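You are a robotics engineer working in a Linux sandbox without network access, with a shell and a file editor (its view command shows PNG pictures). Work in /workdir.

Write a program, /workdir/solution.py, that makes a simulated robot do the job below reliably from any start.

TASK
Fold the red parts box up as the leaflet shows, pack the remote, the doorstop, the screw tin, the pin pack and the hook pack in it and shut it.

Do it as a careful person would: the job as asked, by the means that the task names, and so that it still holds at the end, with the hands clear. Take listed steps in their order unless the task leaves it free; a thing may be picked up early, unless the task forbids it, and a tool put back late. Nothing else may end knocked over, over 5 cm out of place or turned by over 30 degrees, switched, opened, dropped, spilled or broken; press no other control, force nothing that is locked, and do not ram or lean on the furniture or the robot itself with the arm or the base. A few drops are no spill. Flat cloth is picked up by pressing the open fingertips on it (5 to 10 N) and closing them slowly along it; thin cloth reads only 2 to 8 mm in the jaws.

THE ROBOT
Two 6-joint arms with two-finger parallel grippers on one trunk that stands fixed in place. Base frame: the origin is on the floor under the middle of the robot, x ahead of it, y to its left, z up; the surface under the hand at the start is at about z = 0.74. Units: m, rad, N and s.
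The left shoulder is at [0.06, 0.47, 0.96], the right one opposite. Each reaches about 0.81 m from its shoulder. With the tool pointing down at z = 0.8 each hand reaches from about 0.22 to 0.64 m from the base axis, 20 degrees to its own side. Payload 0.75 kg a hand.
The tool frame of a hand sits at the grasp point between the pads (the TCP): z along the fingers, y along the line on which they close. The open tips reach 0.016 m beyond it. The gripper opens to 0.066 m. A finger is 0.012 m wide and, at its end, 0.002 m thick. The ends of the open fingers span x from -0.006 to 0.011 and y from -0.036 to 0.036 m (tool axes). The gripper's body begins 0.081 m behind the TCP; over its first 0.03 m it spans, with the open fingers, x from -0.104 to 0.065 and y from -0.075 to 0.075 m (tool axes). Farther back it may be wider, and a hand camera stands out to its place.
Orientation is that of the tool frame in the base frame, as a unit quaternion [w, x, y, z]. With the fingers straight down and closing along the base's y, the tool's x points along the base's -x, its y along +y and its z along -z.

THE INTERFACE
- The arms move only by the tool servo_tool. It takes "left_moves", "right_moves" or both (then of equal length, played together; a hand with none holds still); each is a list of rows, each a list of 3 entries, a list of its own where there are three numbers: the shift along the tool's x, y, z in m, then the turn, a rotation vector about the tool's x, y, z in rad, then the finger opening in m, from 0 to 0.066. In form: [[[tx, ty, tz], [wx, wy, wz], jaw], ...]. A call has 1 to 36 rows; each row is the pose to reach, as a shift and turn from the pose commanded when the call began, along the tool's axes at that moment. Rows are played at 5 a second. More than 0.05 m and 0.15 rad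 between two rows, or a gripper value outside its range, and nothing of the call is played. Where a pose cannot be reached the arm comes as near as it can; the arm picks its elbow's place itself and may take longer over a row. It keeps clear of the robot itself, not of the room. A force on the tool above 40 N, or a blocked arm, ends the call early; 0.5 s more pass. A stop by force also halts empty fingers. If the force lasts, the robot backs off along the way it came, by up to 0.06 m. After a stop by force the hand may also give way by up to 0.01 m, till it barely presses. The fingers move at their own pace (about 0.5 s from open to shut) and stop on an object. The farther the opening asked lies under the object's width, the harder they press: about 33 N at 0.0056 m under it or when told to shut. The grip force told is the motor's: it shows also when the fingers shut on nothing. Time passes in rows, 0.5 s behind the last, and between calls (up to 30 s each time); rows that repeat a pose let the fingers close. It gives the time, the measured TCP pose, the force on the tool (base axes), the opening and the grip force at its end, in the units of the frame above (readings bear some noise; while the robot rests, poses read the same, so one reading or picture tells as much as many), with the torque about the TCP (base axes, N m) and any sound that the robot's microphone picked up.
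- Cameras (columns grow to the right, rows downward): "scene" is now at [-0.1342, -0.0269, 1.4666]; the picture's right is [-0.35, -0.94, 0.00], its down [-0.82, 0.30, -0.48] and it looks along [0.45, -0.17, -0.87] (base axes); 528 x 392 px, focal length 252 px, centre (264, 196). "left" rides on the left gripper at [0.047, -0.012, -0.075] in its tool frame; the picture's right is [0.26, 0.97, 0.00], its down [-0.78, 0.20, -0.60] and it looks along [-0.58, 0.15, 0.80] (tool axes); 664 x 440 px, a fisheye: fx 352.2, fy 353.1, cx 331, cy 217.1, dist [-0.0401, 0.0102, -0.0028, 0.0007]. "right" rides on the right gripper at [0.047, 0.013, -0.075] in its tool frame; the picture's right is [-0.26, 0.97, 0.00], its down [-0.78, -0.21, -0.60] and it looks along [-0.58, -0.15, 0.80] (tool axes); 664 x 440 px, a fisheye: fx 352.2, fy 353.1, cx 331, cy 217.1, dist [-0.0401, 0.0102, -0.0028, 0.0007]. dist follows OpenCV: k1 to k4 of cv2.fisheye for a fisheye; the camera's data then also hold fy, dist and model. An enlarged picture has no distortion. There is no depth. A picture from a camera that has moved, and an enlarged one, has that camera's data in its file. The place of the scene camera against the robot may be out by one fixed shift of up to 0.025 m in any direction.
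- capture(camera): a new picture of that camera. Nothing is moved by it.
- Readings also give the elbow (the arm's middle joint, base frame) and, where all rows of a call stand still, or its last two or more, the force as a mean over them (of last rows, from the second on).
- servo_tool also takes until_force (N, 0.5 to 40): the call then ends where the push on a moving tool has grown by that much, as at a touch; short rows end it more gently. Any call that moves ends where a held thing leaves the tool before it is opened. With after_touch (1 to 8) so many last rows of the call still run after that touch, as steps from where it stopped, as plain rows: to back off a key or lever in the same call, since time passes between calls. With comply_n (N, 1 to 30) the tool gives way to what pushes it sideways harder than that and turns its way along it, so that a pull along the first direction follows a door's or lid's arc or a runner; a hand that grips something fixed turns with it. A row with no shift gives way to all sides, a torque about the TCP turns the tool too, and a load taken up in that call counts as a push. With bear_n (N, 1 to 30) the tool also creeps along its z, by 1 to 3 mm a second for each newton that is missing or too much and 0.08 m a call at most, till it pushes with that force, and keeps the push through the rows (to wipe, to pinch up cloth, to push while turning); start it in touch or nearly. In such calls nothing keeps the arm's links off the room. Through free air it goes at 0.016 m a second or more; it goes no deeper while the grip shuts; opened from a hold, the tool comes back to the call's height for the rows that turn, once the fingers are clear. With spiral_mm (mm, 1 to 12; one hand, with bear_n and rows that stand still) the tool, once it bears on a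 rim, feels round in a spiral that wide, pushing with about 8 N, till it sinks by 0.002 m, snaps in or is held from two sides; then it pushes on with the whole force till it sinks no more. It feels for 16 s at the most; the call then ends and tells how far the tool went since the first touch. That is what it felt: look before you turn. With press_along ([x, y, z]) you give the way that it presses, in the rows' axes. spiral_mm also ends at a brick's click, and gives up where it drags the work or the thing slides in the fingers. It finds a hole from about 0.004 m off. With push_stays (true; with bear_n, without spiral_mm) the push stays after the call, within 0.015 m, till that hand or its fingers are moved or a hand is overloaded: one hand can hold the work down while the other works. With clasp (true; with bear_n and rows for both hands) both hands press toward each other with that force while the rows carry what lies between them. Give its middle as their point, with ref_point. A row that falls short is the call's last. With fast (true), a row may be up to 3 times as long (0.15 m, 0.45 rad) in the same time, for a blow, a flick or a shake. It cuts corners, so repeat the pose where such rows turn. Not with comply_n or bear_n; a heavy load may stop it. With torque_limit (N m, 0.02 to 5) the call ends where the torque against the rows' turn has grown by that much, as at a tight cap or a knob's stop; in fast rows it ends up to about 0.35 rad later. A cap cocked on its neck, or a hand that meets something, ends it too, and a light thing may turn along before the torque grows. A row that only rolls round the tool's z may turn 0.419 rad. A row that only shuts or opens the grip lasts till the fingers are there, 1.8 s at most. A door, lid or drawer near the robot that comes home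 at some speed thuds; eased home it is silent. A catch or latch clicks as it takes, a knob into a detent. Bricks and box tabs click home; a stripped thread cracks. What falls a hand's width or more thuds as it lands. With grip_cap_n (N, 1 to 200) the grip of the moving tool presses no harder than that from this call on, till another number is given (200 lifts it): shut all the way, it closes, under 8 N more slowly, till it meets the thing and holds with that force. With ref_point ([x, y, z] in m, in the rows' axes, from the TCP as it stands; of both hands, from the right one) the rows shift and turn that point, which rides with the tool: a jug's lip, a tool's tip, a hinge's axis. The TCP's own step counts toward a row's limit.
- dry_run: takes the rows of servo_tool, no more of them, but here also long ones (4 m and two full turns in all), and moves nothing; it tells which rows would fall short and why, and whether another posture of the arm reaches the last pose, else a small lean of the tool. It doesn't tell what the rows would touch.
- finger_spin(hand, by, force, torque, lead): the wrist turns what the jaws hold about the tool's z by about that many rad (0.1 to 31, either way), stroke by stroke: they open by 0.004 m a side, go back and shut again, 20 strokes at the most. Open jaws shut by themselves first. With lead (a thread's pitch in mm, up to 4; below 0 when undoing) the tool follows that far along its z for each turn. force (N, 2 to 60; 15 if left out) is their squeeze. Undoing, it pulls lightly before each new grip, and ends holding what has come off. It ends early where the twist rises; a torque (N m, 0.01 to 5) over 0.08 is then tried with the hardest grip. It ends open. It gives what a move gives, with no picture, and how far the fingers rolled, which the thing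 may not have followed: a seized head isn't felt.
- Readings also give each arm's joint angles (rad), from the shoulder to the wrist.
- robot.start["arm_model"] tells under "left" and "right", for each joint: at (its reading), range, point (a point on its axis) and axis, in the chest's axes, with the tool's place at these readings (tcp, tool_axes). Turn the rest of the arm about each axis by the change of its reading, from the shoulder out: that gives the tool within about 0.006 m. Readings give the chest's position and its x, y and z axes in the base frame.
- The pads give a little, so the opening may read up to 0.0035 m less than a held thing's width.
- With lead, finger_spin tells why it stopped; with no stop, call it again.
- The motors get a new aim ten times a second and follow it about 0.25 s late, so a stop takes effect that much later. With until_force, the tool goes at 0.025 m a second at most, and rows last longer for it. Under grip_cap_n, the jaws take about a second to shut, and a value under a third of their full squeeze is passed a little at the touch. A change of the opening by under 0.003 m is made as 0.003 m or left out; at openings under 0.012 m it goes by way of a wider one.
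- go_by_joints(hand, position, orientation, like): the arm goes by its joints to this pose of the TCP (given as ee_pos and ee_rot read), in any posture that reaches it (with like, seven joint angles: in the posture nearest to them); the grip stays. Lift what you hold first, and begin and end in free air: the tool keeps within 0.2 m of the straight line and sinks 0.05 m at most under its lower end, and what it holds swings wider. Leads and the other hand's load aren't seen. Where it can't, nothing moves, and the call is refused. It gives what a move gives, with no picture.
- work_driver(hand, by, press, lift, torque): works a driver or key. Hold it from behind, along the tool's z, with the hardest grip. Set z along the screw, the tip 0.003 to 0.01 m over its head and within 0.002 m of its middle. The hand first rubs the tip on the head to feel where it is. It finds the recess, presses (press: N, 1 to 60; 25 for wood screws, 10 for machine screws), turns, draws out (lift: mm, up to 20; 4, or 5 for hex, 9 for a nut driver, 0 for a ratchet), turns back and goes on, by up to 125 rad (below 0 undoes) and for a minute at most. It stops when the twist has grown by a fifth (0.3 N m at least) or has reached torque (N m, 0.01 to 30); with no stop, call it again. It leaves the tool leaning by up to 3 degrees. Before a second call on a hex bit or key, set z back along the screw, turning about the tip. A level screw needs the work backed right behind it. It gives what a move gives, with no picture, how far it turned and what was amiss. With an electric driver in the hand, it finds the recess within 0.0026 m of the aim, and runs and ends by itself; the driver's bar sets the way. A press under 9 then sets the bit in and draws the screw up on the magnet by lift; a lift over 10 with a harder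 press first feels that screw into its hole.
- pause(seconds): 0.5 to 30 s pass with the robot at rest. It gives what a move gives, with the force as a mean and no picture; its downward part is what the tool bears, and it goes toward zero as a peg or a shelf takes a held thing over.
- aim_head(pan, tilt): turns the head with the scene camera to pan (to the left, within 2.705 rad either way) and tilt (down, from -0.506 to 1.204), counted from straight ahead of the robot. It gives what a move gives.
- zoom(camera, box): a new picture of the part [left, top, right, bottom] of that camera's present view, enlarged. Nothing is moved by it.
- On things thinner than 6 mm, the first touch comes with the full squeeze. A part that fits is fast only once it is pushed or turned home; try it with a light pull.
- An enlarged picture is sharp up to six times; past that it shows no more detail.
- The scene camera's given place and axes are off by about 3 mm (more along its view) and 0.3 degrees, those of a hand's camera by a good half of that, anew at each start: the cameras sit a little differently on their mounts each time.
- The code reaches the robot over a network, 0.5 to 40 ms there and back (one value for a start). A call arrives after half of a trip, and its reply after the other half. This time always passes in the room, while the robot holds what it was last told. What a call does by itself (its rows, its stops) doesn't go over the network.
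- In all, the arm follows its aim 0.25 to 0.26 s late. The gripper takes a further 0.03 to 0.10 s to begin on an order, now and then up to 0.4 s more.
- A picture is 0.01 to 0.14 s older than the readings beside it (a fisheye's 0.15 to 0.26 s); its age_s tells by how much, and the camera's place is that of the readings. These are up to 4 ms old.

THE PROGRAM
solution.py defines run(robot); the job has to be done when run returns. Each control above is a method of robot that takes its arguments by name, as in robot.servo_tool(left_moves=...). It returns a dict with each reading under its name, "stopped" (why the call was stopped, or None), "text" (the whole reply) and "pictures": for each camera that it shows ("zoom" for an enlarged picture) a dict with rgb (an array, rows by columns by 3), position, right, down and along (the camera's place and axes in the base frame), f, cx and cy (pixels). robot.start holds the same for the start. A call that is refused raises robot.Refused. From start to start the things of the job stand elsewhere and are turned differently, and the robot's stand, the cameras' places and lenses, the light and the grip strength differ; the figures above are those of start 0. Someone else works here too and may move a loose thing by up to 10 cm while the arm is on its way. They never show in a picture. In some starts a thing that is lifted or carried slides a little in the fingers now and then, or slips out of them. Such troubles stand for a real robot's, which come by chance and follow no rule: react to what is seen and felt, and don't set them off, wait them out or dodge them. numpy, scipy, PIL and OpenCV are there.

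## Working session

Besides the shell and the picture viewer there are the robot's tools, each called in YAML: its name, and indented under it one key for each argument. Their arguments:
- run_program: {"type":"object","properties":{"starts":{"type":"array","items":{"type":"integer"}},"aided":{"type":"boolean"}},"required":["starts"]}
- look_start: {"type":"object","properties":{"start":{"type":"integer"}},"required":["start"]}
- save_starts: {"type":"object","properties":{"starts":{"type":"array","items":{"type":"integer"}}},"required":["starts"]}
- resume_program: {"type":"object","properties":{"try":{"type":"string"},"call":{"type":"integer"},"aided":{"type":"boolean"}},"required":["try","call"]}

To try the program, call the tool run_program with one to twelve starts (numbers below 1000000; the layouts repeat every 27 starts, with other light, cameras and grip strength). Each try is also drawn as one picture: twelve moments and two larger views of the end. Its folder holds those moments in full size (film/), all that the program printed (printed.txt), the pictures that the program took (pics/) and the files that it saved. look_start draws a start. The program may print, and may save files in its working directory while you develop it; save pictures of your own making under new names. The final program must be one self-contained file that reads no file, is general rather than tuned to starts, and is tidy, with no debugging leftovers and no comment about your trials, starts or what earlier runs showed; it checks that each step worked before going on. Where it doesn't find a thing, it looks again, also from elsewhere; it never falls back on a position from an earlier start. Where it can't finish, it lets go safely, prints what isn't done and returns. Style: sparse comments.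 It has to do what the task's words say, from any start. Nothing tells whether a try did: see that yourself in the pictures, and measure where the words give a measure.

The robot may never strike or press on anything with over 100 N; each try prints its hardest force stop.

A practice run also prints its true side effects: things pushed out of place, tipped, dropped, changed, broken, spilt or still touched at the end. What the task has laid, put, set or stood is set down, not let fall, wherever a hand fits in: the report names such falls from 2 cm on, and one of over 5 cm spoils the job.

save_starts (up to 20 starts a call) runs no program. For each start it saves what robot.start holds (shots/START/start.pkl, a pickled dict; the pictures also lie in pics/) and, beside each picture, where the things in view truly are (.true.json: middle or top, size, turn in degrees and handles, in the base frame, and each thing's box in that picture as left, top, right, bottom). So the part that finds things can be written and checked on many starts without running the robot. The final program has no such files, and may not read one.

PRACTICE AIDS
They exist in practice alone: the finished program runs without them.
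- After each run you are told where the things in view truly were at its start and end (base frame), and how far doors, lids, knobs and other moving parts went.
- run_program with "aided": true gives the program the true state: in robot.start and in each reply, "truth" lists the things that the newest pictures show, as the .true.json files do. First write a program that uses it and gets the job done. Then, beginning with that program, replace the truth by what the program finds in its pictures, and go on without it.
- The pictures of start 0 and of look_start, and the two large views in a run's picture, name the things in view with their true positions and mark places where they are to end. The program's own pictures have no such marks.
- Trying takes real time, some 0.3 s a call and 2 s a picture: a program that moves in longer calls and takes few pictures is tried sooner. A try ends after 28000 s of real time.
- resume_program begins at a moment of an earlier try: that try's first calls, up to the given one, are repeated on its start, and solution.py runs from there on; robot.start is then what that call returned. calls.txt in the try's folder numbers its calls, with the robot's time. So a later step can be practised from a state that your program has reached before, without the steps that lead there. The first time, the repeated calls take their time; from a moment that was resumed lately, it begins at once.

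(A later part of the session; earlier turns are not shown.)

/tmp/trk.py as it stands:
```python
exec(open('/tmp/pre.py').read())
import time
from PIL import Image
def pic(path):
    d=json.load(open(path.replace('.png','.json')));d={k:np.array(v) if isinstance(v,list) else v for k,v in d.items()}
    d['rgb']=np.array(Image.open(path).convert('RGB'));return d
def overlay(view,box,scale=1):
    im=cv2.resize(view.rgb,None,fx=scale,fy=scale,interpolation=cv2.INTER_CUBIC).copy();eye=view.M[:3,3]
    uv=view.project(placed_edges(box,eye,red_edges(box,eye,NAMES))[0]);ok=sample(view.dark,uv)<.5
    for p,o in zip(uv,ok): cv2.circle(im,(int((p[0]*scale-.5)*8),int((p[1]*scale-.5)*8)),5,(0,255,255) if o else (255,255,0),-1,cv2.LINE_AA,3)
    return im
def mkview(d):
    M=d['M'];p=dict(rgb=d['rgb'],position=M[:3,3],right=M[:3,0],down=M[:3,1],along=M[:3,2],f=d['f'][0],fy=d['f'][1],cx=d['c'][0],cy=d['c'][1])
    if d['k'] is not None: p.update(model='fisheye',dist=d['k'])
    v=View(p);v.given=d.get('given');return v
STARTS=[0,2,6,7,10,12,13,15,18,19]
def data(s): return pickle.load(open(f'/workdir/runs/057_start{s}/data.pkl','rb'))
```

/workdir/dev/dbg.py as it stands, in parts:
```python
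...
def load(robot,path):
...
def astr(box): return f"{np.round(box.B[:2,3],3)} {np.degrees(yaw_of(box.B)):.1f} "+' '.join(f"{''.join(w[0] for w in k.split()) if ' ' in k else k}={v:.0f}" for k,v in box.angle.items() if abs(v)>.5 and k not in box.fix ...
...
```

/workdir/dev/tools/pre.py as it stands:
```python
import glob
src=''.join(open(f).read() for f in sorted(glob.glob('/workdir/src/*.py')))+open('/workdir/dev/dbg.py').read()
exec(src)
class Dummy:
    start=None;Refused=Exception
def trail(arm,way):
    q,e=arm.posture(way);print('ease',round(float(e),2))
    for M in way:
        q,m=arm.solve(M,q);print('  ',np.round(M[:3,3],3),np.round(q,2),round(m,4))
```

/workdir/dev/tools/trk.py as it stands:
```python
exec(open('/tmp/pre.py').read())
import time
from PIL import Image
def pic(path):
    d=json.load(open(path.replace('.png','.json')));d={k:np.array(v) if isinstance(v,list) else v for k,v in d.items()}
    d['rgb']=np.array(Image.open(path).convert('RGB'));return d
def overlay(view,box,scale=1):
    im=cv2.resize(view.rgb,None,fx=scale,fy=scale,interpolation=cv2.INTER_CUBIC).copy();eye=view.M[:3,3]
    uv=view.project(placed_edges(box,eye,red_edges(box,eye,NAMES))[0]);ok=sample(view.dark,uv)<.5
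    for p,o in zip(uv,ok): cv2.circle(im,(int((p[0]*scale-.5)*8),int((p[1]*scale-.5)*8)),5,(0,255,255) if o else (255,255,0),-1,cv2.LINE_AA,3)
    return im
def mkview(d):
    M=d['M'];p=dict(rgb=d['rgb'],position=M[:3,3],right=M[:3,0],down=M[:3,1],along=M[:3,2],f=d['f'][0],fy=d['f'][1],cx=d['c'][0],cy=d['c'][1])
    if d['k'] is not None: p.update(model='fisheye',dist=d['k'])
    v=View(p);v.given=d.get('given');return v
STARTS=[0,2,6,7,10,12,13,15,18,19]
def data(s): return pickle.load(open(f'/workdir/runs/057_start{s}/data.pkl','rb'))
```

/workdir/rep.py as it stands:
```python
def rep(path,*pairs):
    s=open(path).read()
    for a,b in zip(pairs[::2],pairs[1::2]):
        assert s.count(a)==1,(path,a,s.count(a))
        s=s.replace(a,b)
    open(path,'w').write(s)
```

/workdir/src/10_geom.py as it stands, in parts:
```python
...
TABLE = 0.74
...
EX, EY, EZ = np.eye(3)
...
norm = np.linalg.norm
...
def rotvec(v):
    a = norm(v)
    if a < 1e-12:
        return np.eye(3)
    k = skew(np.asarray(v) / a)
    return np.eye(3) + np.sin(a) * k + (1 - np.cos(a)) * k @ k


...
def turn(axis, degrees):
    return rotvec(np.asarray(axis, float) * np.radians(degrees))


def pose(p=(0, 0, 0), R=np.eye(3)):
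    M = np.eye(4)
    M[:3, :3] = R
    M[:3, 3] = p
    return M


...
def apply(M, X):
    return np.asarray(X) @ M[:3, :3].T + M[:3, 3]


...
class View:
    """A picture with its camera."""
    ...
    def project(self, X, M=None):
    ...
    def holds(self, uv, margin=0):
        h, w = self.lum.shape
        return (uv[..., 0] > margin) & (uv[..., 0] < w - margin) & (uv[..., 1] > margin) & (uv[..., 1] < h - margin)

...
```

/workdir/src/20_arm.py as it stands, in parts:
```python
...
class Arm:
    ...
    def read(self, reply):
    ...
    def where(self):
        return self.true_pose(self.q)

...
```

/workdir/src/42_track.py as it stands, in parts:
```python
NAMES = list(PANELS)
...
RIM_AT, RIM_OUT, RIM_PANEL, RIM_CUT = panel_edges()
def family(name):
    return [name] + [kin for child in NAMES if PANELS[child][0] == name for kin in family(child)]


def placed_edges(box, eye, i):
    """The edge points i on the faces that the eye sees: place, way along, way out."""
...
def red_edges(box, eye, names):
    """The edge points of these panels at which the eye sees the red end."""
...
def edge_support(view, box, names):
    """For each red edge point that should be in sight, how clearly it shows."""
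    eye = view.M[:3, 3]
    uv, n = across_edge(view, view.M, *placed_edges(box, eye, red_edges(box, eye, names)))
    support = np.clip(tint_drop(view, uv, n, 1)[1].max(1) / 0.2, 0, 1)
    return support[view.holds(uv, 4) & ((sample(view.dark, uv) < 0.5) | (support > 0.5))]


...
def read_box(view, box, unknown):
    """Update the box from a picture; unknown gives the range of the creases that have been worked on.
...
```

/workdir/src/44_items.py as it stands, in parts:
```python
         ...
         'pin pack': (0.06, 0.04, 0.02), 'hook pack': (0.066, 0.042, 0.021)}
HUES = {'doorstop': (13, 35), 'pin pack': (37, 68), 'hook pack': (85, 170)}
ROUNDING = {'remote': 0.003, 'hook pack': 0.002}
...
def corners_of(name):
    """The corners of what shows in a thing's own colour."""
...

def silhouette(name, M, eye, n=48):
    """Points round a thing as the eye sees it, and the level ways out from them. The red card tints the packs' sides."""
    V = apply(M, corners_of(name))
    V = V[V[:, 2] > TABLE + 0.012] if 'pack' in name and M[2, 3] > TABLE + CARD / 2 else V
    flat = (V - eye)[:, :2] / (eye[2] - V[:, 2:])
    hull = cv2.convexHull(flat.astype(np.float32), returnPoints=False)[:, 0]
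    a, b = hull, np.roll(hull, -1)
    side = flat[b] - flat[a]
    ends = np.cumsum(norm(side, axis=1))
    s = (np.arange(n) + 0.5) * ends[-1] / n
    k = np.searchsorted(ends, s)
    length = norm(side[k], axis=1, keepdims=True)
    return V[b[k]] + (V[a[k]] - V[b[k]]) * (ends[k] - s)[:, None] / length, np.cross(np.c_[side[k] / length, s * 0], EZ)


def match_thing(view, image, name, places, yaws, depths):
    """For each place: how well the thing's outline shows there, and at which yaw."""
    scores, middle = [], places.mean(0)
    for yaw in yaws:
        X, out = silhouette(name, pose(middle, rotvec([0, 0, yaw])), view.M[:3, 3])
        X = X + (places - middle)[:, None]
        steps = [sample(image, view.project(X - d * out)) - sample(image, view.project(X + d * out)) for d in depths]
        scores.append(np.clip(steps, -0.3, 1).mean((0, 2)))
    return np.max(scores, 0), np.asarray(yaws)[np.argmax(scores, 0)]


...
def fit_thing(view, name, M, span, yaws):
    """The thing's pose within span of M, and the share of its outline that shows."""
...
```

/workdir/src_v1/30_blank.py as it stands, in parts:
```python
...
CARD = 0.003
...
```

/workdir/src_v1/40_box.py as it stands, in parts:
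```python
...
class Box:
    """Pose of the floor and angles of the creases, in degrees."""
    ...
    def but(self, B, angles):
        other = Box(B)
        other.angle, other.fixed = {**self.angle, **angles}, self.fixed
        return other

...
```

View /tmp/m.png

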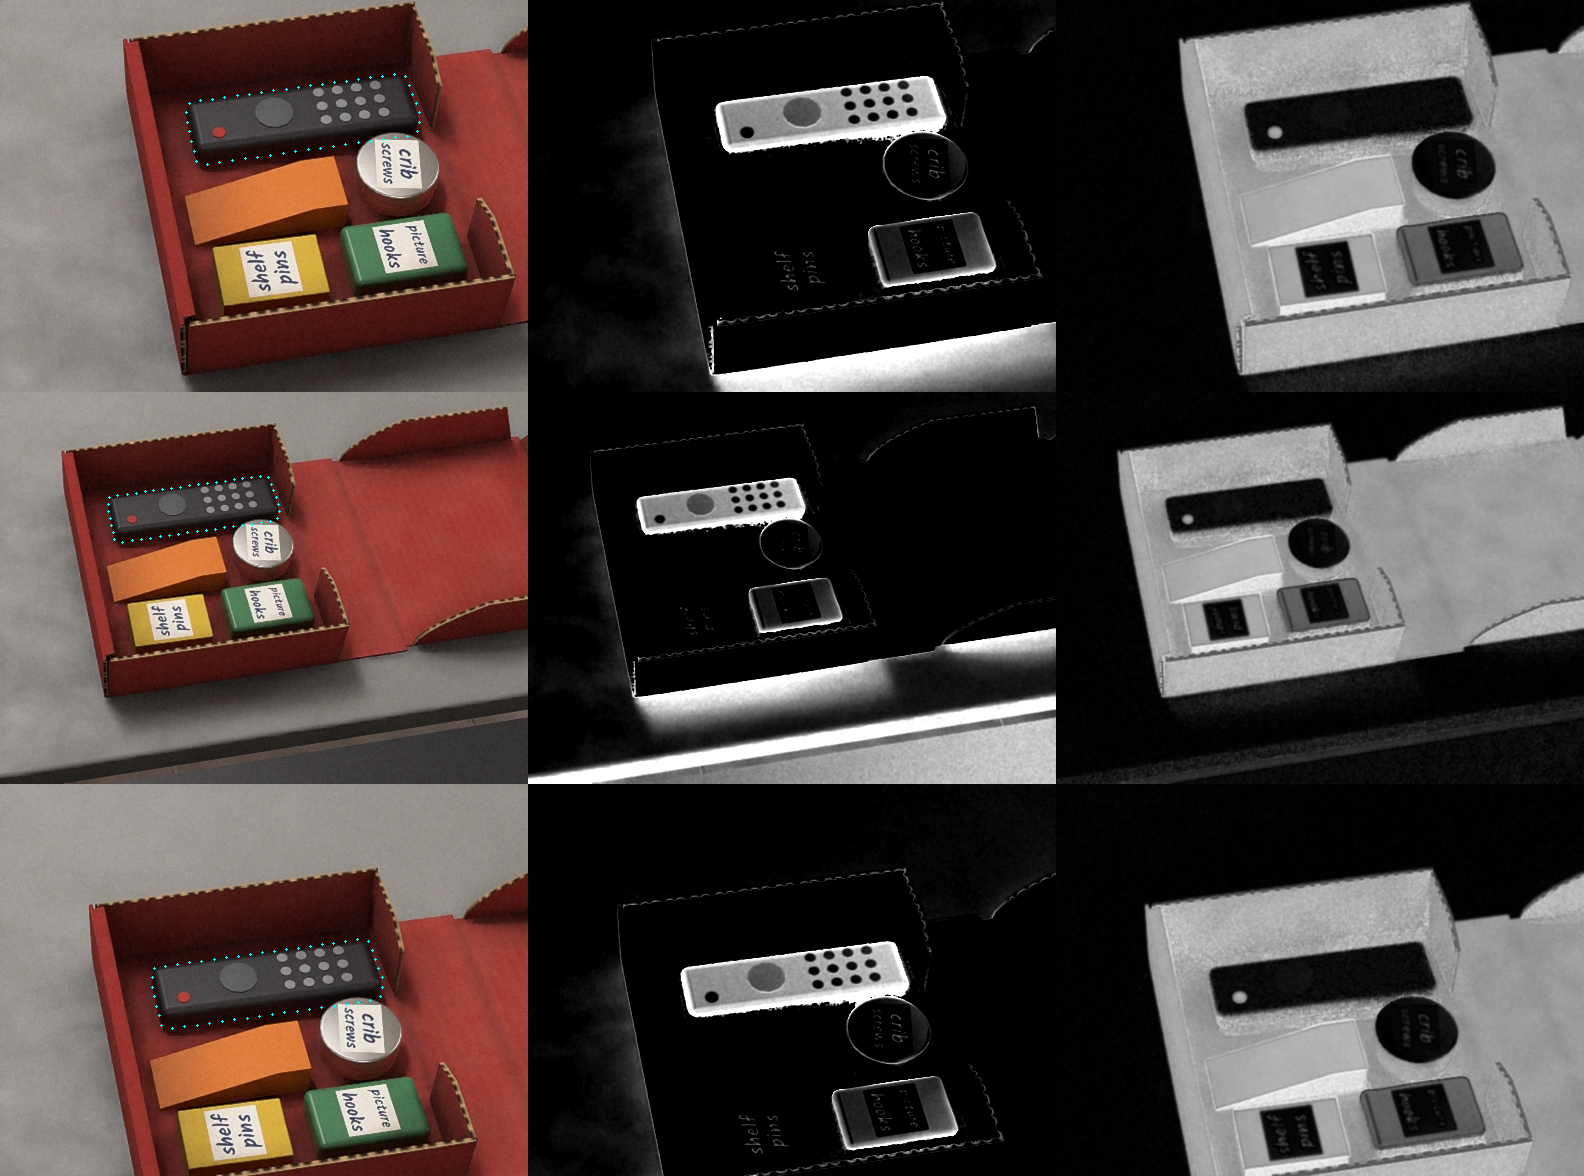

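```bash
cd /workdir && python3 - <<'EOF'
from rep import rep
rep('src/44_items.py', """    V = V[V[:, 2] > TABLE + 0.012] if 'pack' in name and M[2, 3] > TABLE + CARD / 2 else V""",
"""    V = V[V[:, 2] > TABLE + 0.012] if name != 'doorstop' and M[2, 3] > TABLE + CARD / 2 else V""",
"The red card tints the packs' sides.", "The red card tints a thing's sides.")
EOF
cat > /tmp/t5.py <<'EOF'
exec(open('/tmp/trk.py').read())
for run in ('076_start0','076_start9','076_start13','070_start2','070_start7'):
    rig,x=load(Dummy,f'/workdir/runs/{run}/ck_fold_lid_edges.pkl');o=[]
    for f in sorted(glob.glob(f'/workdir/runs/{run}/pics/*_zoom.png'),key=lambda f:int(f.split('/')[-1].split('_')[0]))[-90::4]:
        v=View(pic(f));v.M=rig.scene_shift@v.M
        P=pose([.449,-.183,TABLE+CARD],turn(EZ,90))
        if not v.holds(v.project(apply(P,corners_of('remote'))),5).all(): continue
        M,sc=fit_thing(v,'remote',P,.009,np.radians([80,90,100]));o.append(f'{sc:.2f}')
    print(run,*o)
EOF
python3 /tmp/t5.py; grep -n "locate\|STEP\|stopped\|want\|pinch" runs/076_start10/printed.txt | cut -c1-220 | head -60
```

```text
076_start0 0.95 0.96 0.94 0.89 0.94 0.95 0.81 0.74 0.93 0.93 0.83 0.79 0.75 0.81 0.85 0.83
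076_start9 0.91 0.91 0.86 0.86 0.93 0.81 0.82 0.86 0.89 0.80 0.80 0.37 0.15 0.18 0.25 0.26
076_start13 0.81 0.76 0.79 0.76 0.79 0.80 0.77 0.78 0.77 0.79 0.75 0.73 0.82 0.79 0.76 0.10 0.16 0.52 0.27
070_start2 0.78 0.78 0.77 0.77 0.77 0.76 0.74 0.76 0.79 0.78 0.85 0.78 0.75 0.82 0.80 0.78 0.06 0.13 0.25 0.24
070_start7 0.67 0.76 0.75 0.67 0.74 0.66 0.73 0.73 0.67 0.68 0.13 0.15 0.44 0.30
4:STEP the far is not up 0 t=60
6:   locate 0.99 [ 0.353 -0.218] -13.3  | T [0.356, -0.216, 0.741] -13/0 
8:pinch -2.5 0 0.0602    anchor [ 2.9 -8.7  2.4] rot [ 0.2 -0.6 -0.3] Fz 15.5 w 0.0621 10.0 | [0.358, -0.216, 0.741] -13/0 
9:want 47/36/0.0572      anchor [  3.3 -10.3   2.3] rot [-0.1  0.2 -0.1] Fz 24.3 w 0.057 9.3 | [0.357, -0.216, 0.741] -13/0 far=44
10:pinch -1.0 17 0.0590   anchor [  2.  -12.    2.3] rot [-0.3 -0.4  0.7] Fz 17.1 w 0.0561 7.7 | [0.354, -0.215, 0.741] -13/0 far=18
11:want 63/36/0.0522      anchor [  1.6 -11.8   2.1] rot [-0.3 -0.   0.5] Fz 23.6 w 0.051 5.1 | [0.354, -0.215, 0.741] -13/0 far=61
12:pinch -1.0 25 0.0557   anchor [  1.2 -12.4   2.3] rot [-0.4 -0.3  0.3] Fz 20.2 w 0.051 8.3 | [0.353, -0.214, 0.741] -13/0 far=28
13:   pry stopped: the edge sticks
14:   locate 0.98 [ 0.347 -0.216] -13.1 far=48 | T [0.351, -0.214, 0.742] -13/0 
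15:STEP the far is not up 1 t=92
16:STEP the box is not in place 0 t=92
17:   locate 0.98 [ 0.347 -0.216] -13.1  | T [0.351, -0.214, 0.742] -13/0 far=28
18:   locate 0.97 [ 0.307 -0.212] -9.2 far=51 | T [0.311, -0.211, 0.742] -9/0 
19:STEP the box is not in place 1 t=109
20:   locate 0.97 [ 0.307 -0.212] -9.2  | T [0.311, -0.211, 0.742] -9/0 far=26
21:   locate 0.96 [ 0.276 -0.212] -6.0 far=49 | T [0.279, -0.21, 0.742] -6/0 
22:STEP the box is not in place 2 t=126
23:   locate 0.97 [ 0.275 -0.212] -6.0  | T [0.279, -0.21, 0.742] -6/0 far=24
24:   locate 0.95 [ 0.269 -0.212] -6.2 far=51 | T [0.272, -0.211, 0.742] -6/0 
25:STEP the box is not in place 3 t=145
26:   locate 0.95 [ 0.269 -0.212] -6.2  | T [0.272, -0.211, 0.742] -6/0 far=22
27:   locate 0.94 [ 0.269 -0.212] -6.2 far=51 | T [0.272, -0.211, 0.742] -6/0 
```

```bash
cd /workdir && python3 - <<'EOF'
from rep import rep
rep('src/44_items.py', '''def silhouette(name, M, eye, n=48):
    """Points round a thing as the eye sees it, and the level ways out from them. The red card tints a thing's sides."""
    V = apply(M, corners_of(name))
    V = V[V[:, 2] > TABLE + 0.012] if name != 'doorstop' and M[2, 3] > TABLE + CARD / 2 else V
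''','''def silhouette(V, eye, n=48):
    """Points round the corners V as the eye sees them, and the level ways out from them."""
''',
'''    """For each place: how well the thing's outline shows there, and at which yaw."""
    scores, middle = [], places.mean(0)
    for yaw in yaws:
        X, out = silhouette(name, pose(middle, rotvec([0, 0, yaw])), view.M[:3, 3])
''','''    """For each place: how well the thing's outline shows there, and at which yaw. Red card may tint its sides."""
    scores, middle, V = [], places.mean(0), corners_of(name)
    shapes = [V, V[V[:, 2] > 0.01]] if name in BLOCKS and middle[2] > TABLE + CARD / 2 else [V]
    for V, yaw in itertools.product(shapes, yaws):
        X, out = silhouette(apply(pose(middle, rotvec([0, 0, yaw])), V), view.M[:3, 3])
''',
"np.asarray(yaws)[np.argmax(scores, 0)]","np.asarray(yaws)[np.argmax(scores, 0) % len(yaws)]",
"HUES = {","BLOCKS = ('remote', 'pin pack', 'hook pack')\nHUES = {")
EOF
python3 /tmp/t5.py; cat > /tmp/t6.py <<'EOF'
exec(open('/tmp/trk.py').read())
def locs(run):
    out=[]
    with open(f'/workdir/runs/{run}/locates.pkl','rb') as f:
        while True:
            try: out.append(pickle.load(f))
            except EOFError: break
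    zs=sorted(glob.glob(f'/workdir/runs/{run}/pics/*_zoom.png'),key=lambda f:int(f.split('/')[-1].split('_')[0]))
    for d in out:
        d['file']=zs[d['zoom']-1]
    return out
def prior(d):
    b=Box(d['B']);b.angle=dict(d['angle']);b.fixed=set(d['fixed']);v=View(pic(d['file']));v.M=d['shift']@v.M;return v,b
EOF
cat > /tmp/t7.py <<'EOF'
exec(open('/tmp/t6.py').read())
L=locs('076_start10');ims=[]
for d in L[1:2]+L[3:4]:
    v,b=prior(d);q=read_box(v,b,d['unknown']);print(d['file'],q,astr(b),d['TA'])
    ims.append(overlay(v,b,1.5))
    print([ (a,round(float((edge_support(v,b.but(b.B,{'far':a}),family('far'))-.35).sum()),1),len(edge_support(v,b.but(b.B,{'far':a}),family('far')))) for a in range(0,90,4)])
    print(v.M[:3,3])
cv2.imwrite('/tmp/m.png',np.hstack(ims)[...,::-1])
EOF
python3 /tmp/t7.py
```

```text
076_start0 0.95 0.96 0.94 0.89 0.94 0.95 0.81 0.74 0.93 0.93 0.83 0.79 0.75 0.81 0.85 0.83
076_start9 0.91 0.91 0.86 0.86 0.93 0.81 0.82 0.86 0.89 0.80 0.80 0.37 0.15 0.18 0.41 0.26
076_start13 0.81 0.88 0.79 0.92 0.78 0.77 0.85 0.78 0.90 0.79 0.90 0.73 0.82 0.79 0.89 0.10 0.17 0.52 0.22
070_start2 0.89 0.78 0.77 0.86 0.77 0.76 0.90 0.76 0.79 0.84 0.85 0.78 0.91 0.82 0.80 0.89 0.09 0.13 0.25 0.25
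070_start7 0.99 0.97 0.96 0.96 0.94 0.96 0.94 0.95 0.96 0.97 0.13 0.15 0.44 0.30
/workdir/runs/076_start10/pics/091_zoom.png 0.9821066 [ 0.347 -0.216] -13.1 far=48 {'flap': 0.0, 'lid': -0.0, 'far wing': 0.0, 'near wing': 0.0}
[(0, -13.2, 96), (4, -11.4, 95), (8, -9.5, 95), (12, -0.3, 95), (16, 34.9, 94), (20, 60.8, 94), (24, 61.2, 95), (28, 61.7, 96), (32, 61.7, 96), (36, 61.7, 96), (40, 61.8, 96), (44, 61.8, 96), (48, 59.8, 96), (52, 57.8, 96), (56, 56.6, 96), (60, 56.3, 95), (64, 46.6, 95), (68, 8.1, 95), (72, -9.2, 95), (76, -13.1, 94), (80, -17.6, 93), (84, -19.4, 92), (88, -20.1, 90)]
[-0.1183 -0.0156  1.4717]
/workdir/runs/076_start10/pics/104_zoom.png 0.96977407 [ 0.307 -0.212] -9.2 far=51 {'flap': 0.0, 'far wing': 0.0, 'lid': 0.0, 'near wing': 0.0}
[(0, -13.9, 95), (4, -11.9, 95), (8, -8.2, 95), (12, 14.0, 95), (16, 58.0, 94), (20, 60.5, 95), (24, 60.5, 95), (28, 61.0, 96), (32, 61.0, 96), (36, 61.1, 96), (40, 60.0, 96), (44, 57.0, 96), (48, 56.0, 96), (52, 55.1, 96), (56, 54.1, 96), (60, 52.9, 95), (64, 21.0, 94), (68, -8.2, 94), (72, -13.7, 94), (76, -17.1, 92), (80, -19.6, 92), (84, -19.5, 90), (88, -19.2, 89)]
[-0.1183 -0.0156  1.4717]
```

View /tmp/m.png

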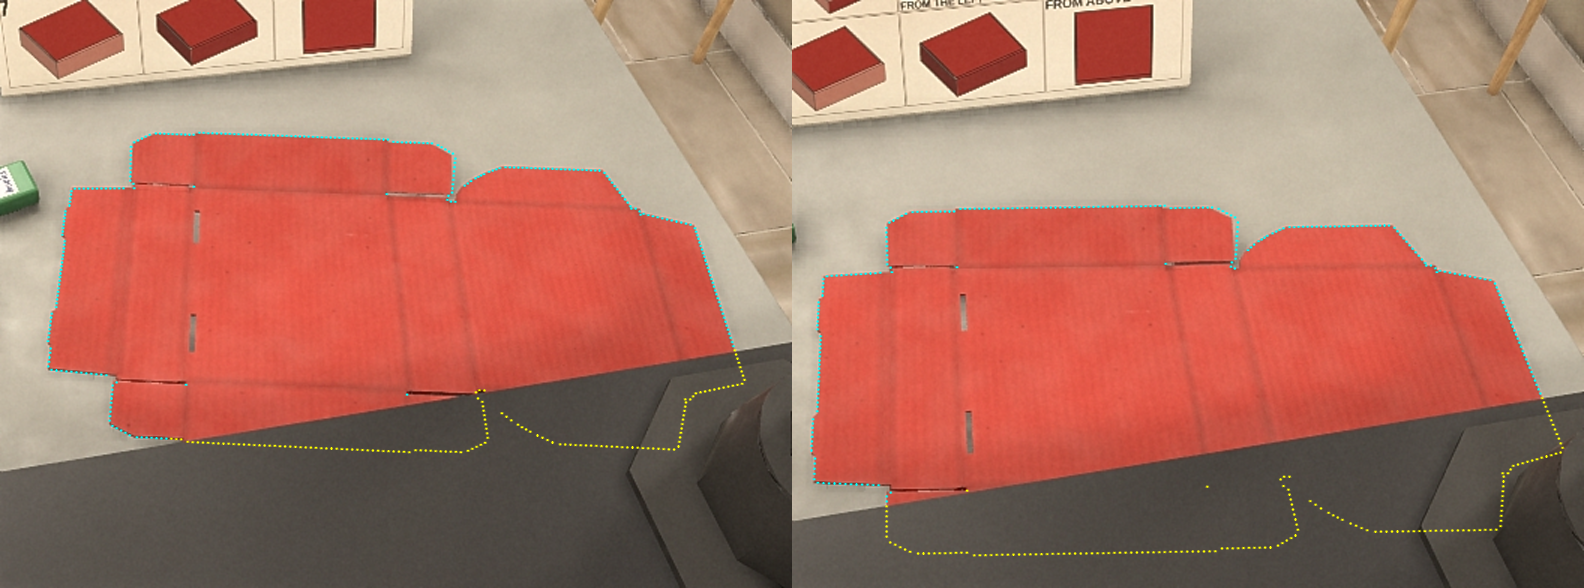

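```bash
cd /workdir && ls runs/*/locates.pkl && cat > /tmp/t8.py <<'EOF'
exec(open('/tmp/t6.py').read())
import sys
errs=[];t0=time.time()
for run in sorted(p.split('/')[-2] for p in glob.glob('/workdir/runs/*/locates.pkl')):
    if sys.argv[1:] and not any(run.startswith(a) for a in sys.argv[1:]): continue
    try: L=locs(run)
    except Exception as e: print(run,'skip',e);continue
    o=[]
    for k,d in enumerate(L):
        if not d['unknown']: continue
        T=dict(L[k+1]['TA']) if k+1<len(L) else {};T.update(d['TA'])
        v,b=prior(d);q=read_box(v,b,d['unknown'])
        for n in d['unknown']:
            if n in T:
                e=b.angle[n]-T[n];errs.append((n,e))
                if abs(e)>3.5: o.append(f"{d['file'].split('/')[-1][:-9]} {n}={b.angle[n]:.0f}(T{T[n]:.0f}) q{q:.2f}")
    print(run,len(L),' | '.join(o),flush=True)
for n in NAMES:
    e=np.array([x for m,x in errs if m==n])
    if len(e): print(f'{n:15s} n={len(e)} mean {e.mean():.1f} sd {e.std():.1f} max {abs(e).max():.0f}')
print(time.time()-t0)
EOF
python3 /tmp/t8.py 070 076
```

```text
runs/070_start0/locates.pkl
runs/070_start2/locates.pkl
runs/070_start6/locates.pkl
runs/070_start7/locates.pkl
runs/071_start0/locates.pkl
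runs/072_start0/locates.pkl
runs/075_start0/locates.pkl
runs/076_start0/locates.pkl
runs/076_start10/locates.pkl
runs/076_start13/locates.pkl
runs/076_start9/locates.pkl
070_start0 49 091 far=34(T30) q0.97 | 140 far=77(T81) q0.99 | 374 inner=76(T72) q0.93 | 388 inner=95(T91) q0.94
070_start2 84 345 inner=75(T71) q0.94 | 484 far wing=56(T61) q0.95
070_start6 92 548 far wing=44(T55) q0.89
070_start7 88 343 inner=66(T62) q0.96 | 480 far wing=55(T60) q0.90
076_start0 79 091 far=32(T28) q0.96 | 109 far=53(T60) q0.95 | 138 far=53(T64) q0.98 | 150 far=78(T83) q0.97 | 493 far wing=48(T60) q0.87 | 506 far wing=58(T66) q0.87 | 518 far wing=88(T92) q0.88 | 547 near wing=26(T30) q0.96
076_start10 10 091 far=48(T28) q0.98
076_start13 96 555 far wing=31(T35) q0.91 | 571 far wing=58(T62) q0.92
076_start9 92 430 front=86(T90) q0.97 | 505 far wing=30(T35) q0.89 | 522 far wing=57(T62) q0.89 | 999 flap=73(T65) q0.65 | 1000 flap=73(T65) q0.82
front           n=25 mean -0.2 sd 1.5 max 4
inner           n=32 mean 1.6 sd 1.5 max 4
lid             n=6 mean 0.5 sd 0.2 max 1
flap            n=16 mean 1.1 sd 2.9 max 9
near            n=23 mean -0.8 sd 1.1 max 3
near wing       n=23 mean -1.5 sd 1.6 max 4
near front ear  n=8 mean 0.3 sd 0.4 max 1
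near back ear   n=7 mean 0.1 sd 0.3 max 1
far             n=27 mean -0.4 sd 4.9 max 20
far wing        n=16 mean -4.6 sd 3.0 max 12
far front ear   n=7 mean 0.1 sd 0.2 max 0
far back ear    n=2 mean 0.2 sd 0.0 max 0
118.79126453399658
```

```bash
cd /workdir && cat > /tmp/t7.py <<'EOF'
exec(open('/tmp/t6.py').read())
ims=[]
for run,n,name,T in (('076_start0',138,'far',64),('076_start10',91,'far',28),('076_start0',493,'far wing',60),('070_start6',548,'far wing',55)):
    d=[d for d in locs(run) if d['file'].endswith(f'{n:03d}_zoom.png')][0]
    v,b=prior(d);q=read_box(v,b,d['unknown']);print(d['file'],q,astr(b))
    uv=v.project(placed_edges(b,v.M[:3,3],red_edges(b,v.M[:3,3],family(name)))[0]);lo=np.maximum(uv.mean(0).astype(int)-[130,40],0)
    row=[]
    for s in (b,b.but(b.B,{name:T})):
        im=overlay(v,s,3);row.append(cv2.resize(im[lo[1]*3:lo[1]*3+240,lo[0]*3:lo[0]*3+780],(780,240)))
    ims.append(np.hstack(row))
cv2.imwrite('/tmp/m.png',np.vstack(ims)[...,::-1])
EOF
python3 /tmp/t7.py
```

```text
/workdir/runs/076_start0/pics/138_zoom.png 0.9756871 [ 0.38  -0.252] 0.6 far=53
/workdir/runs/076_start10/pics/091_zoom.png 0.9821066 [ 0.347 -0.216] -13.1 far=48
/workdir/runs/076_start0/pics/493_zoom.png 0.87253743 [ 0.384 -0.174] -1.0 flap=69 near=86 nbe=90 far=87 fw=48 fbe=89
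/workdir/runs/070_start6/pics/548_zoom.png 0.88668376 [ 0.388 -0.171] -1.8 flap=67 near=88 nbe=88 far=89 fw=44 fbe=89
```

View /tmp/m.png

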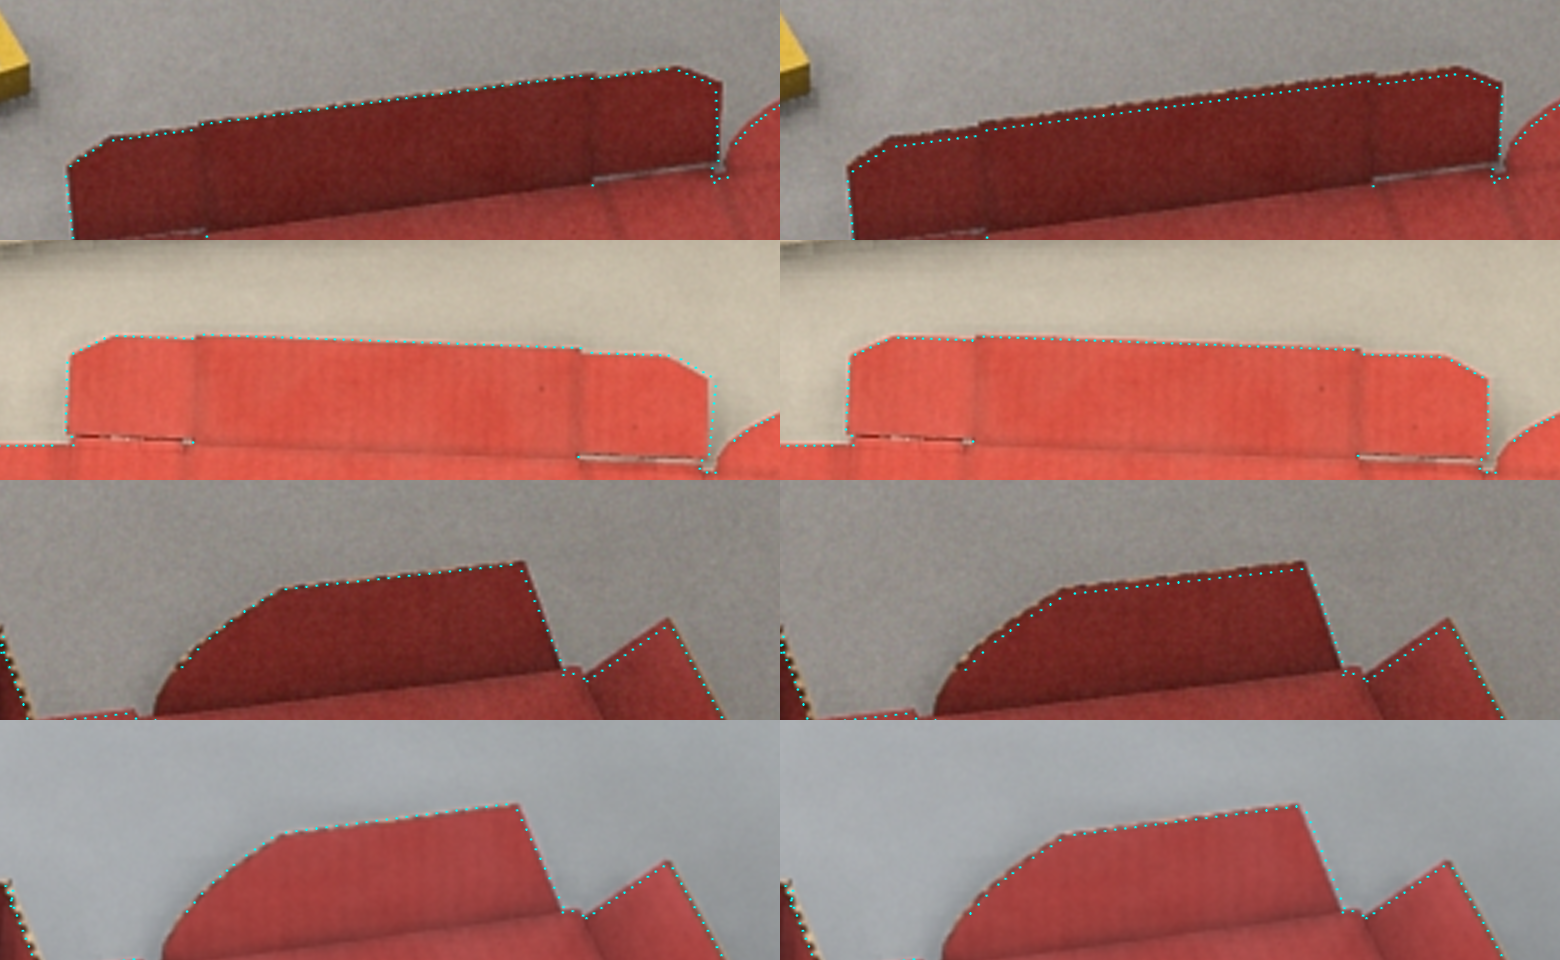

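```bash
cd /workdir && python3 - <<'EOF'
import json,glob
for f in sorted(glob.glob('shots/0/pics/*scene*.true.json'))[:1]:
    d=json.load(open(f))
    for t in (d if isinstance(d,list) else d.get('things',d)):
        if 'red parts' in t['name']: print({k:v for k,v in t.items() if k not in('box',)})
EOF
```

```text
{'name': 'red parts box', 'centre': [0.371, -0.194, 0.741], 'size': [0.203, 0.183, 0.003], 'yaw': 179.0, 'tilt': 0, 'foot_top_z': [0.74, 0.743]}
{'name': 'red parts box inside', 'top': [0.371, -0.196, 0.743], 'size': [0.176, 0.146], 'yaw': 179.0}
{'name': 'red parts box inner wall', 'centre': [0.372, -0.017, 0.741], 'handles': [[0.372, 0.001, 0.741]], 'moves': 'turns', 'axis': [1.0, -0.01, 0.0], 'pivot': [0.372, -0.043, 0.741], 'now': -0.0, 'shut_open': [90.0, 0.0]}
{'name': 'red parts box wall top', 'centre': [0.372, -0.046, 0.741], 'moves': 'turns', 'axis': [1.0, -0.01, 0.0], 'pivot': [0.372, -0.05, 0.741], 'now': -0.0, 'shut_open': [90.0, 0.0]}
{'name': 'red parts box right side', 'centre': [0.242, -0.193, 0.741], 'moves': 'turns', 'axis': [0.01, 1.0, 0.0], 'pivot': [0.269, -0.193, 0.741], 'now': 0.0, 'shut_open': [90.0, 0.0]}
{'name': 'red parts box front wall', 'centre': [0.372, -0.076, 0.741], 'moves': 'turns', 'axis': [1.0, -0.01, 0.0], 'pivot': [0.371, -0.103, 0.741], 'now': -0.0, 'shut_open': [90.0, 0.0]}
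{'name': 'red parts box right front ear', 'centre': [0.244, -0.076, 0.741], 'handles': [[0.248, -0.053, 0.741]], 'moves': 'turns', 'axis': [1.0, -0.01, 0.0], 'pivot': [0.243, -0.105, 0.741], 'now': -0.0, 'shut_open': [90.0, 0.0]}
```

```bash
cd /workdir && cat > /tmp/t9.py <<'EOF'
exec(open('/tmp/t6.py').read())
import sys
K=float(sys.argv[1]);K2=float(sys.argv[2])
def placed_edges(box, eye, i):
    frames = box.frames()
    F = np.array([frames[name] for name in NAMES])[RIM_PANEL[i]]
    X = (F[:, :3, :3] @ RIM_AT[i, :, None])[..., 0] + F[:, :3, 3]
    out, normal = (F[:, :3, :3] @ RIM_OUT[i, :, None])[..., 0], F[:, :3, 2]
    behind = ((eye - X) * normal).sum(1, keepdims=True) < 0
    ray=(X-eye)/norm(X-eye,axis=1,keepdims=True)
    cut=RIM_CUT[i,None]*((out*ray).sum(1,keepdims=True)<0)*K2
    return X - CARD * normal * np.where(behind,1-cut,cut)+K*(EZ-normal), np.cross(out, normal), out
errs=[];qs=[]
for run in ('076_start0','076_start9','070_start6','070_start7'):
    L=locs(run)
    for k,d in enumerate(L):
        if not d['unknown']: continue
        T=dict(L[k+1]['TA']) if k+1<len(L) else {};T.update(d['TA'])
        if len(d['unknown'])>1 or not all(n in T for n in d['unknown']): continue
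        v,b=prior(d);q=read_box(v,b,d['unknown']);qs.append(q)
        for n in d['unknown']: errs.append((n,b.angle[n]-T[n],T[n]))
print('K',K,K2,np.mean(qs))
for n in NAMES:
    e=[(round(t),round(x)) for m,x,t in errs if m==n and t>5]
    if len(e) and 'ear' not in n: print(f'{n:10s}',*[f'{t}:{x:+d}' for t,x in sorted(e)])
EOF
(python3 /tmp/t9.py 0 0; python3 /tmp/t9.py 0.001 0) > /tmp/o1 & (python3 /tmp/t9.py 0 0.5;  python3 /tmp/t9.py 0 1) > /tmp/o2; wait; cat /tmp/o1 /tmp/o2
```

```text
K 0.0 0.0 0.95425755
front      11:+1 16:+1 19:+1 20:+1 20:+1 21:+1 26:+0 39:+0 39:+1 40:+0 45:+1 90:-4 90:-3 90:-2 90:-2
inner      15:-1 15:+0 16:+1 16:+1 28:+2 36:+3 62:+4 65:+3 68:+1 69:+3 90:+2 90:+2 91:+2 92:+3
flap       35:-1 65:-1 67:-1 68:+0 70:+0
far        22:-2 26:+0 28:+1 28:+4 59:+0 60:-7 60:-1 62:-1 64:-11 79:-1 81:+0 82:-1 83:-5
far wing   35:-5 55:-11 60:-12 60:-4 62:-5 64:-2 66:-8 92:-4 92:-2 93:-2 93:-1
K 0.001 0.0 0.9454648
front      11:+3 16:+2 19:+3 20:+2 20:+3 21:+2 26:+1 39:+1 39:+1 40:+1 45:+1 90:-3 90:-2 90:-2 90:-2
inner      15:+0 15:+0 16:+2 16:+2 28:+3 36:+4 62:+5 65:+4 68:+2 69:+4 90:+3 90:+3 91:+3 92:+4
flap       35:+0 65:+2 67:+2 68:+3 70:+3
far        22:-3 26:-2 28:-2 28:+17 59:+4 60:+2 60:+2 62:+2 64:-7 79:+1 81:+2 82:+1 83:-3
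far wing   35:-6 55:-9 60:-8 60:+1 62:-2 64:+1 66:-5 92:-2 92:+0 93:+0 93:+1
K 0.0 0.5 0.9544178
front      11:+1 16:+1 19:+1 20:+1 20:+1 21:+1 26:+1 39:+0 39:+1 40:+0 45:+1 90:-4 90:-3 90:-3 90:-2
inner      15:+1 15:+1 16:+3 16:+3 28:+4 36:+5 62:+6 65:+5 68:+3 69:+5 90:+0 90:+1 91:+1 92:+2
flap       35:-1 65:+0 67:+1 68:+1 70:+1
far        22:-2 26:-1 28:+0 28:+15 59:+2 60:-8 60:+0 62:+1 64:-7 79:+1 81:+2 82:+1 83:-3
far wing   35:-5 55:-5 60:-7 60:+0 62:-1 64:+1 66:-4 92:-1 92:+1 93:+0 93:+1
K 0.0 1.0 0.94824284
front      11:+1 16:+1 19:+2 20:+1 20:+2 21:+2 26:+1 39:+0 39:+1 40:+1 45:+1 90:-3 90:-3 90:-3 90:-2
inner      15:+2 15:+3 16:+4 16:+5 28:+5 36:+6 62:+7 65:+7 68:+5 69:+7 90:-1 90:-1 91:-1 92:+0
flap       35:-2 65:+2 67:+1 68:+3 70:+3
far        22:-3 26:-1 28:+0 28:+15 59:+4 60:-13 60:+3 62:+3 64:-3 79:+3 81:+4 82:+3 83:+0
far wing   35:-6 55:+2 60:-5 60:+4 62:+3 64:+5 66:+0 92:+2 92:+3 93:+3 93:+4
```

```bash
cd /workdir && grep -n "n=6 " runs/076_start10/trace.txt | cut -c1-150 | tail -8; for r in 076_start0 076_start9 076_start13; do grep -A1 "n=6 " runs/$r/trace.txt | grep -E "w=(-|0.00)" | cut -c1-110 | head -12; done
```

```text
53:74 t=90 servo r n=6 p=[ 476. -237.  870.] z=[-0.01 -0.   -1.  ] w=0.066 0.1 F=[0.5, -0.3, -6.3] | [0.351, -0.214, 0.742] -13/0 far=28
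95 t=132 servo r n=15 p=[ 510. -259.  788.] z=[-0.09 -0.02 -1.  ] w=0.0024 17.3 F=[-12.8, -4.4, 6.3] | [0.4, -
128 t=190 servo r n=6 p=[ 489. -258.  782.] z=[-0.09 -0.02 -1.  ] w=0.0031 0.7 F=[6.4, 2.7, -0.1] | [0.381, -0
129 t=192 servo r n=8 p=[ 534. -262.  785.] z=[-0.08 -0.02 -1.  ] w=0.002 17.4 F=[-14.4, -4.8, 1.4] | [0.427, 
187 t=308 servo r n=6 p=[ 553. -267.  781.] z=[-0.09 -0.02 -1.  ] w=0.002 32.9 F=[2.9, 0.3, 0.3] | [0.446, -0.
188 t=311 servo r n=10 p=[ 498. -262.  781.] z=[-0.09 -0.01 -1.  ] w=0.002 17.8 F=[10.9, 5.4, -1.1] | [0.391, 
199 t=330 servo r n=5 p=[ 285. -385.  791.] z=[ 0.04 -0.01 -1.  ] w=0.002 20.0 F=[-3.0, -1.6, 2.0] | [0.388, -
208 t=355 servo r n=5 p=[ 488. -383.  793.] z=[ 0.05 -0.02 -1.  ] w=0.002 20.2 F=[-3.3, -1.6, 2.2] | [0.388, -
217 t=381 servo r n=5 p=[ 488. -140.  794.] z=[ 0.06 -0.   -1.  ] w=0.002 20.8 F=[-5.4, -4.4, 1.6] | [0.387, -
234 t=419 servo r n=6 p=[ 483. -245.  782.] z=[-0.09 -0.01 -1.  ] w=0.002 17.2 F=[-6.5, -4.3, 1.6] | [0.376, -
235 t=420 servo r n=6 p=[ 500. -261.  784.] z=[-0.08 -0.02 -1.  ] w=0.002 17.2 F=[-11.1, -5.2, 2.2] | [0.393, 
246 t=440 servo r n=5 p=[ 289. -124.  792.] z=[ 0.04  0.02 -1.  ] w=0.002 20.2 F=[0.4, 0.7, 4.1] | [0.394, -0.
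381 t=711 servo l n=6 p=[317. -77. 815.] z=[ 0.22 -0.1  -0.97] w=0.0014 0.1 F=[3.7, -10.6, 20.5] | [0.413, -0.
97 t=134 servo r n=19 p=[ 312. -264.  786.] z=[ 0.11 -0.04 -0.99] w=0.0021 17.8 F=[-0.2, 0.6, 13.5] | [0.416, 
119 t=173 servo r n=6 p=[ 321. -266.  782.] z=[ 0.11 -0.04 -0.99] w=0.0021 17.2 F=[-3.1, -2.3, 2.6] | [0.425, 
120 t=175 servo r n=8 p=[ 286. -264.  783.] z=[ 0.12 -0.05 -0.99] w=0.0021 17.5 F=[2.3, 1.0, 3.6] | [0.389, -0
177 t=280 servo r n=5 p=[ 268. -387.  792.] z=[-0.06 -0.02 -1.  ] w=0.0021 19.7 F=[1.5, 1.2, 3.6] | [0.372, -0
186 t=305 servo r n=5 p=[ 474. -382.  791.] z=[-0.05 -0.02 -1.  ] w=0.0019 20.0 F=[4.5, 0.4, 2.3] | [0.374, -0
195 t=331 servo r n=5 p=[ 479. -148.  793.] z=[-0.03 -0.03 -1.  ] w=0.0021 19.3 F=[2.8, 2.7, 3.5] | [0.373, -0
212 t=367 servo r n=6 p=[ 473. -248.  786.] z=[-0.18 -0.02 -0.98] w=0.0025 7.6 F=[7.0, 3.6, 0.2] | [0.363, -0.
213 t=369 servo r n=6 p=[ 487. -265.  787.] z=[-0.19 -0.02 -0.98] w=0.0021 17.0 F=[-12.7, -4.5, 2.8] | [0.378,
224 t=388 servo r n=5 p=[ 281. -139.  793.] z=[-0.02 -0.05 -1.  ] w=0.0021 20.2 F=[2.0, 1.1, 6.5] | [0.379, -0
370 t=680 servo l n=6 p=[304. -68. 817.] z=[ 0.25 -0.04 -0.97] w=0.0032 0.1 F=[-0.9, 0.7, 20.5] | [0.391, -0.1
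371 t=683 servo r n=10 p=[453. -74. 784.] z=[ 0.01 -0.01 -1.  ] w=0.0097 1.4 F=[5.0, 4.6, 2.9] | [0.392, -0.15
384 t=705 servo r n=6 p=[ 293. -160.  783.] z=[ 0.02 -0.05 -1.  ] w=0.0021 17.0 F=[-1.2, -0.5, 3.4] | [0.39, -
99 t=140 servo r n=6 p=[ 361. -208.  788.] z=[ 0.14  0.05 -0.99] w=0.0038 11.9 F=[-1.2, -2.0, 3.5] | [0.476, -
100 t=143 servo r n=12 p=[ 317. -248.  788.] z=[ 0.15  0.03 -0.99] w=0.0021 16.1 F=[2.5, 1.7, 11.8] | [0.428, 
122 t=182 servo r n=6 p=[ 324. -250.  783.] z=[ 0.14  0.03 -0.99] w=0.0021 16.1 F=[-0.9, -1.4, 1.9] | [0.433, 
123 t=184 servo r n=8 p=[ 288. -248.  785.] z=[ 0.14  0.02 -0.99] w=0.0021 16.4 F=[1.5, 1.4, 3.4] | [0.398, -0
193 t=312 servo r n=5 p=[ 273. -378.  791.] z=[ 0.01  0.02 -1.  ] w=0.0021 25.9 F=[2.4, 1.7, 1.1] | [0.375, -0
202 t=337 servo r n=5 p=[ 476. -373.  792.] z=[ 0.01  0.02 -1.  ] w=0.0018 26.5 F=[-2.7, 0.0, 3.4] | [0.375, -
211 t=363 servo r n=5 p=[ 473. -132.  793.] z=[ 0.01  0.04 -1.  ] w=0.0021 26.1 F=[-2.8, -2.5, 1.6] | [0.374, 
228 t=400 servo r n=6 p=[ 471. -234.  784.] z=[-0.12  0.04 -0.99] w=0.0021 16.3 F=[4.1, 3.1, 4.4] | [0.364, -0
229 t=402 servo r n=7 p=[ 494. -253.  785.] z=[-0.12  0.03 -0.99] w=0.0021 16.4 F=[-12.5, -4.6, 2.8] | [0.387,
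240 t=421 servo r n=5 p=[ 280. -124.  793.] z=[-0.    0.03 -1.  ] w=0.0021 25.9 F=[0.9, 0.9, 4.4] | [0.387, -0
330 t=601 servo r n=6 p=[ 487. -272.  784.] z=[-0.13  0.03 -0.99] w=0.0021 16.0 F=[-3.0, -2.2, 1.4] | [0.379, 
331 t=602 servo r n=6 p=[ 496. -253.  787.] z=[-0.12  0.03 -0.99] w=0.0021 15.9 F=[-7.2, -3.8, 3.0] | [0.389, 
```

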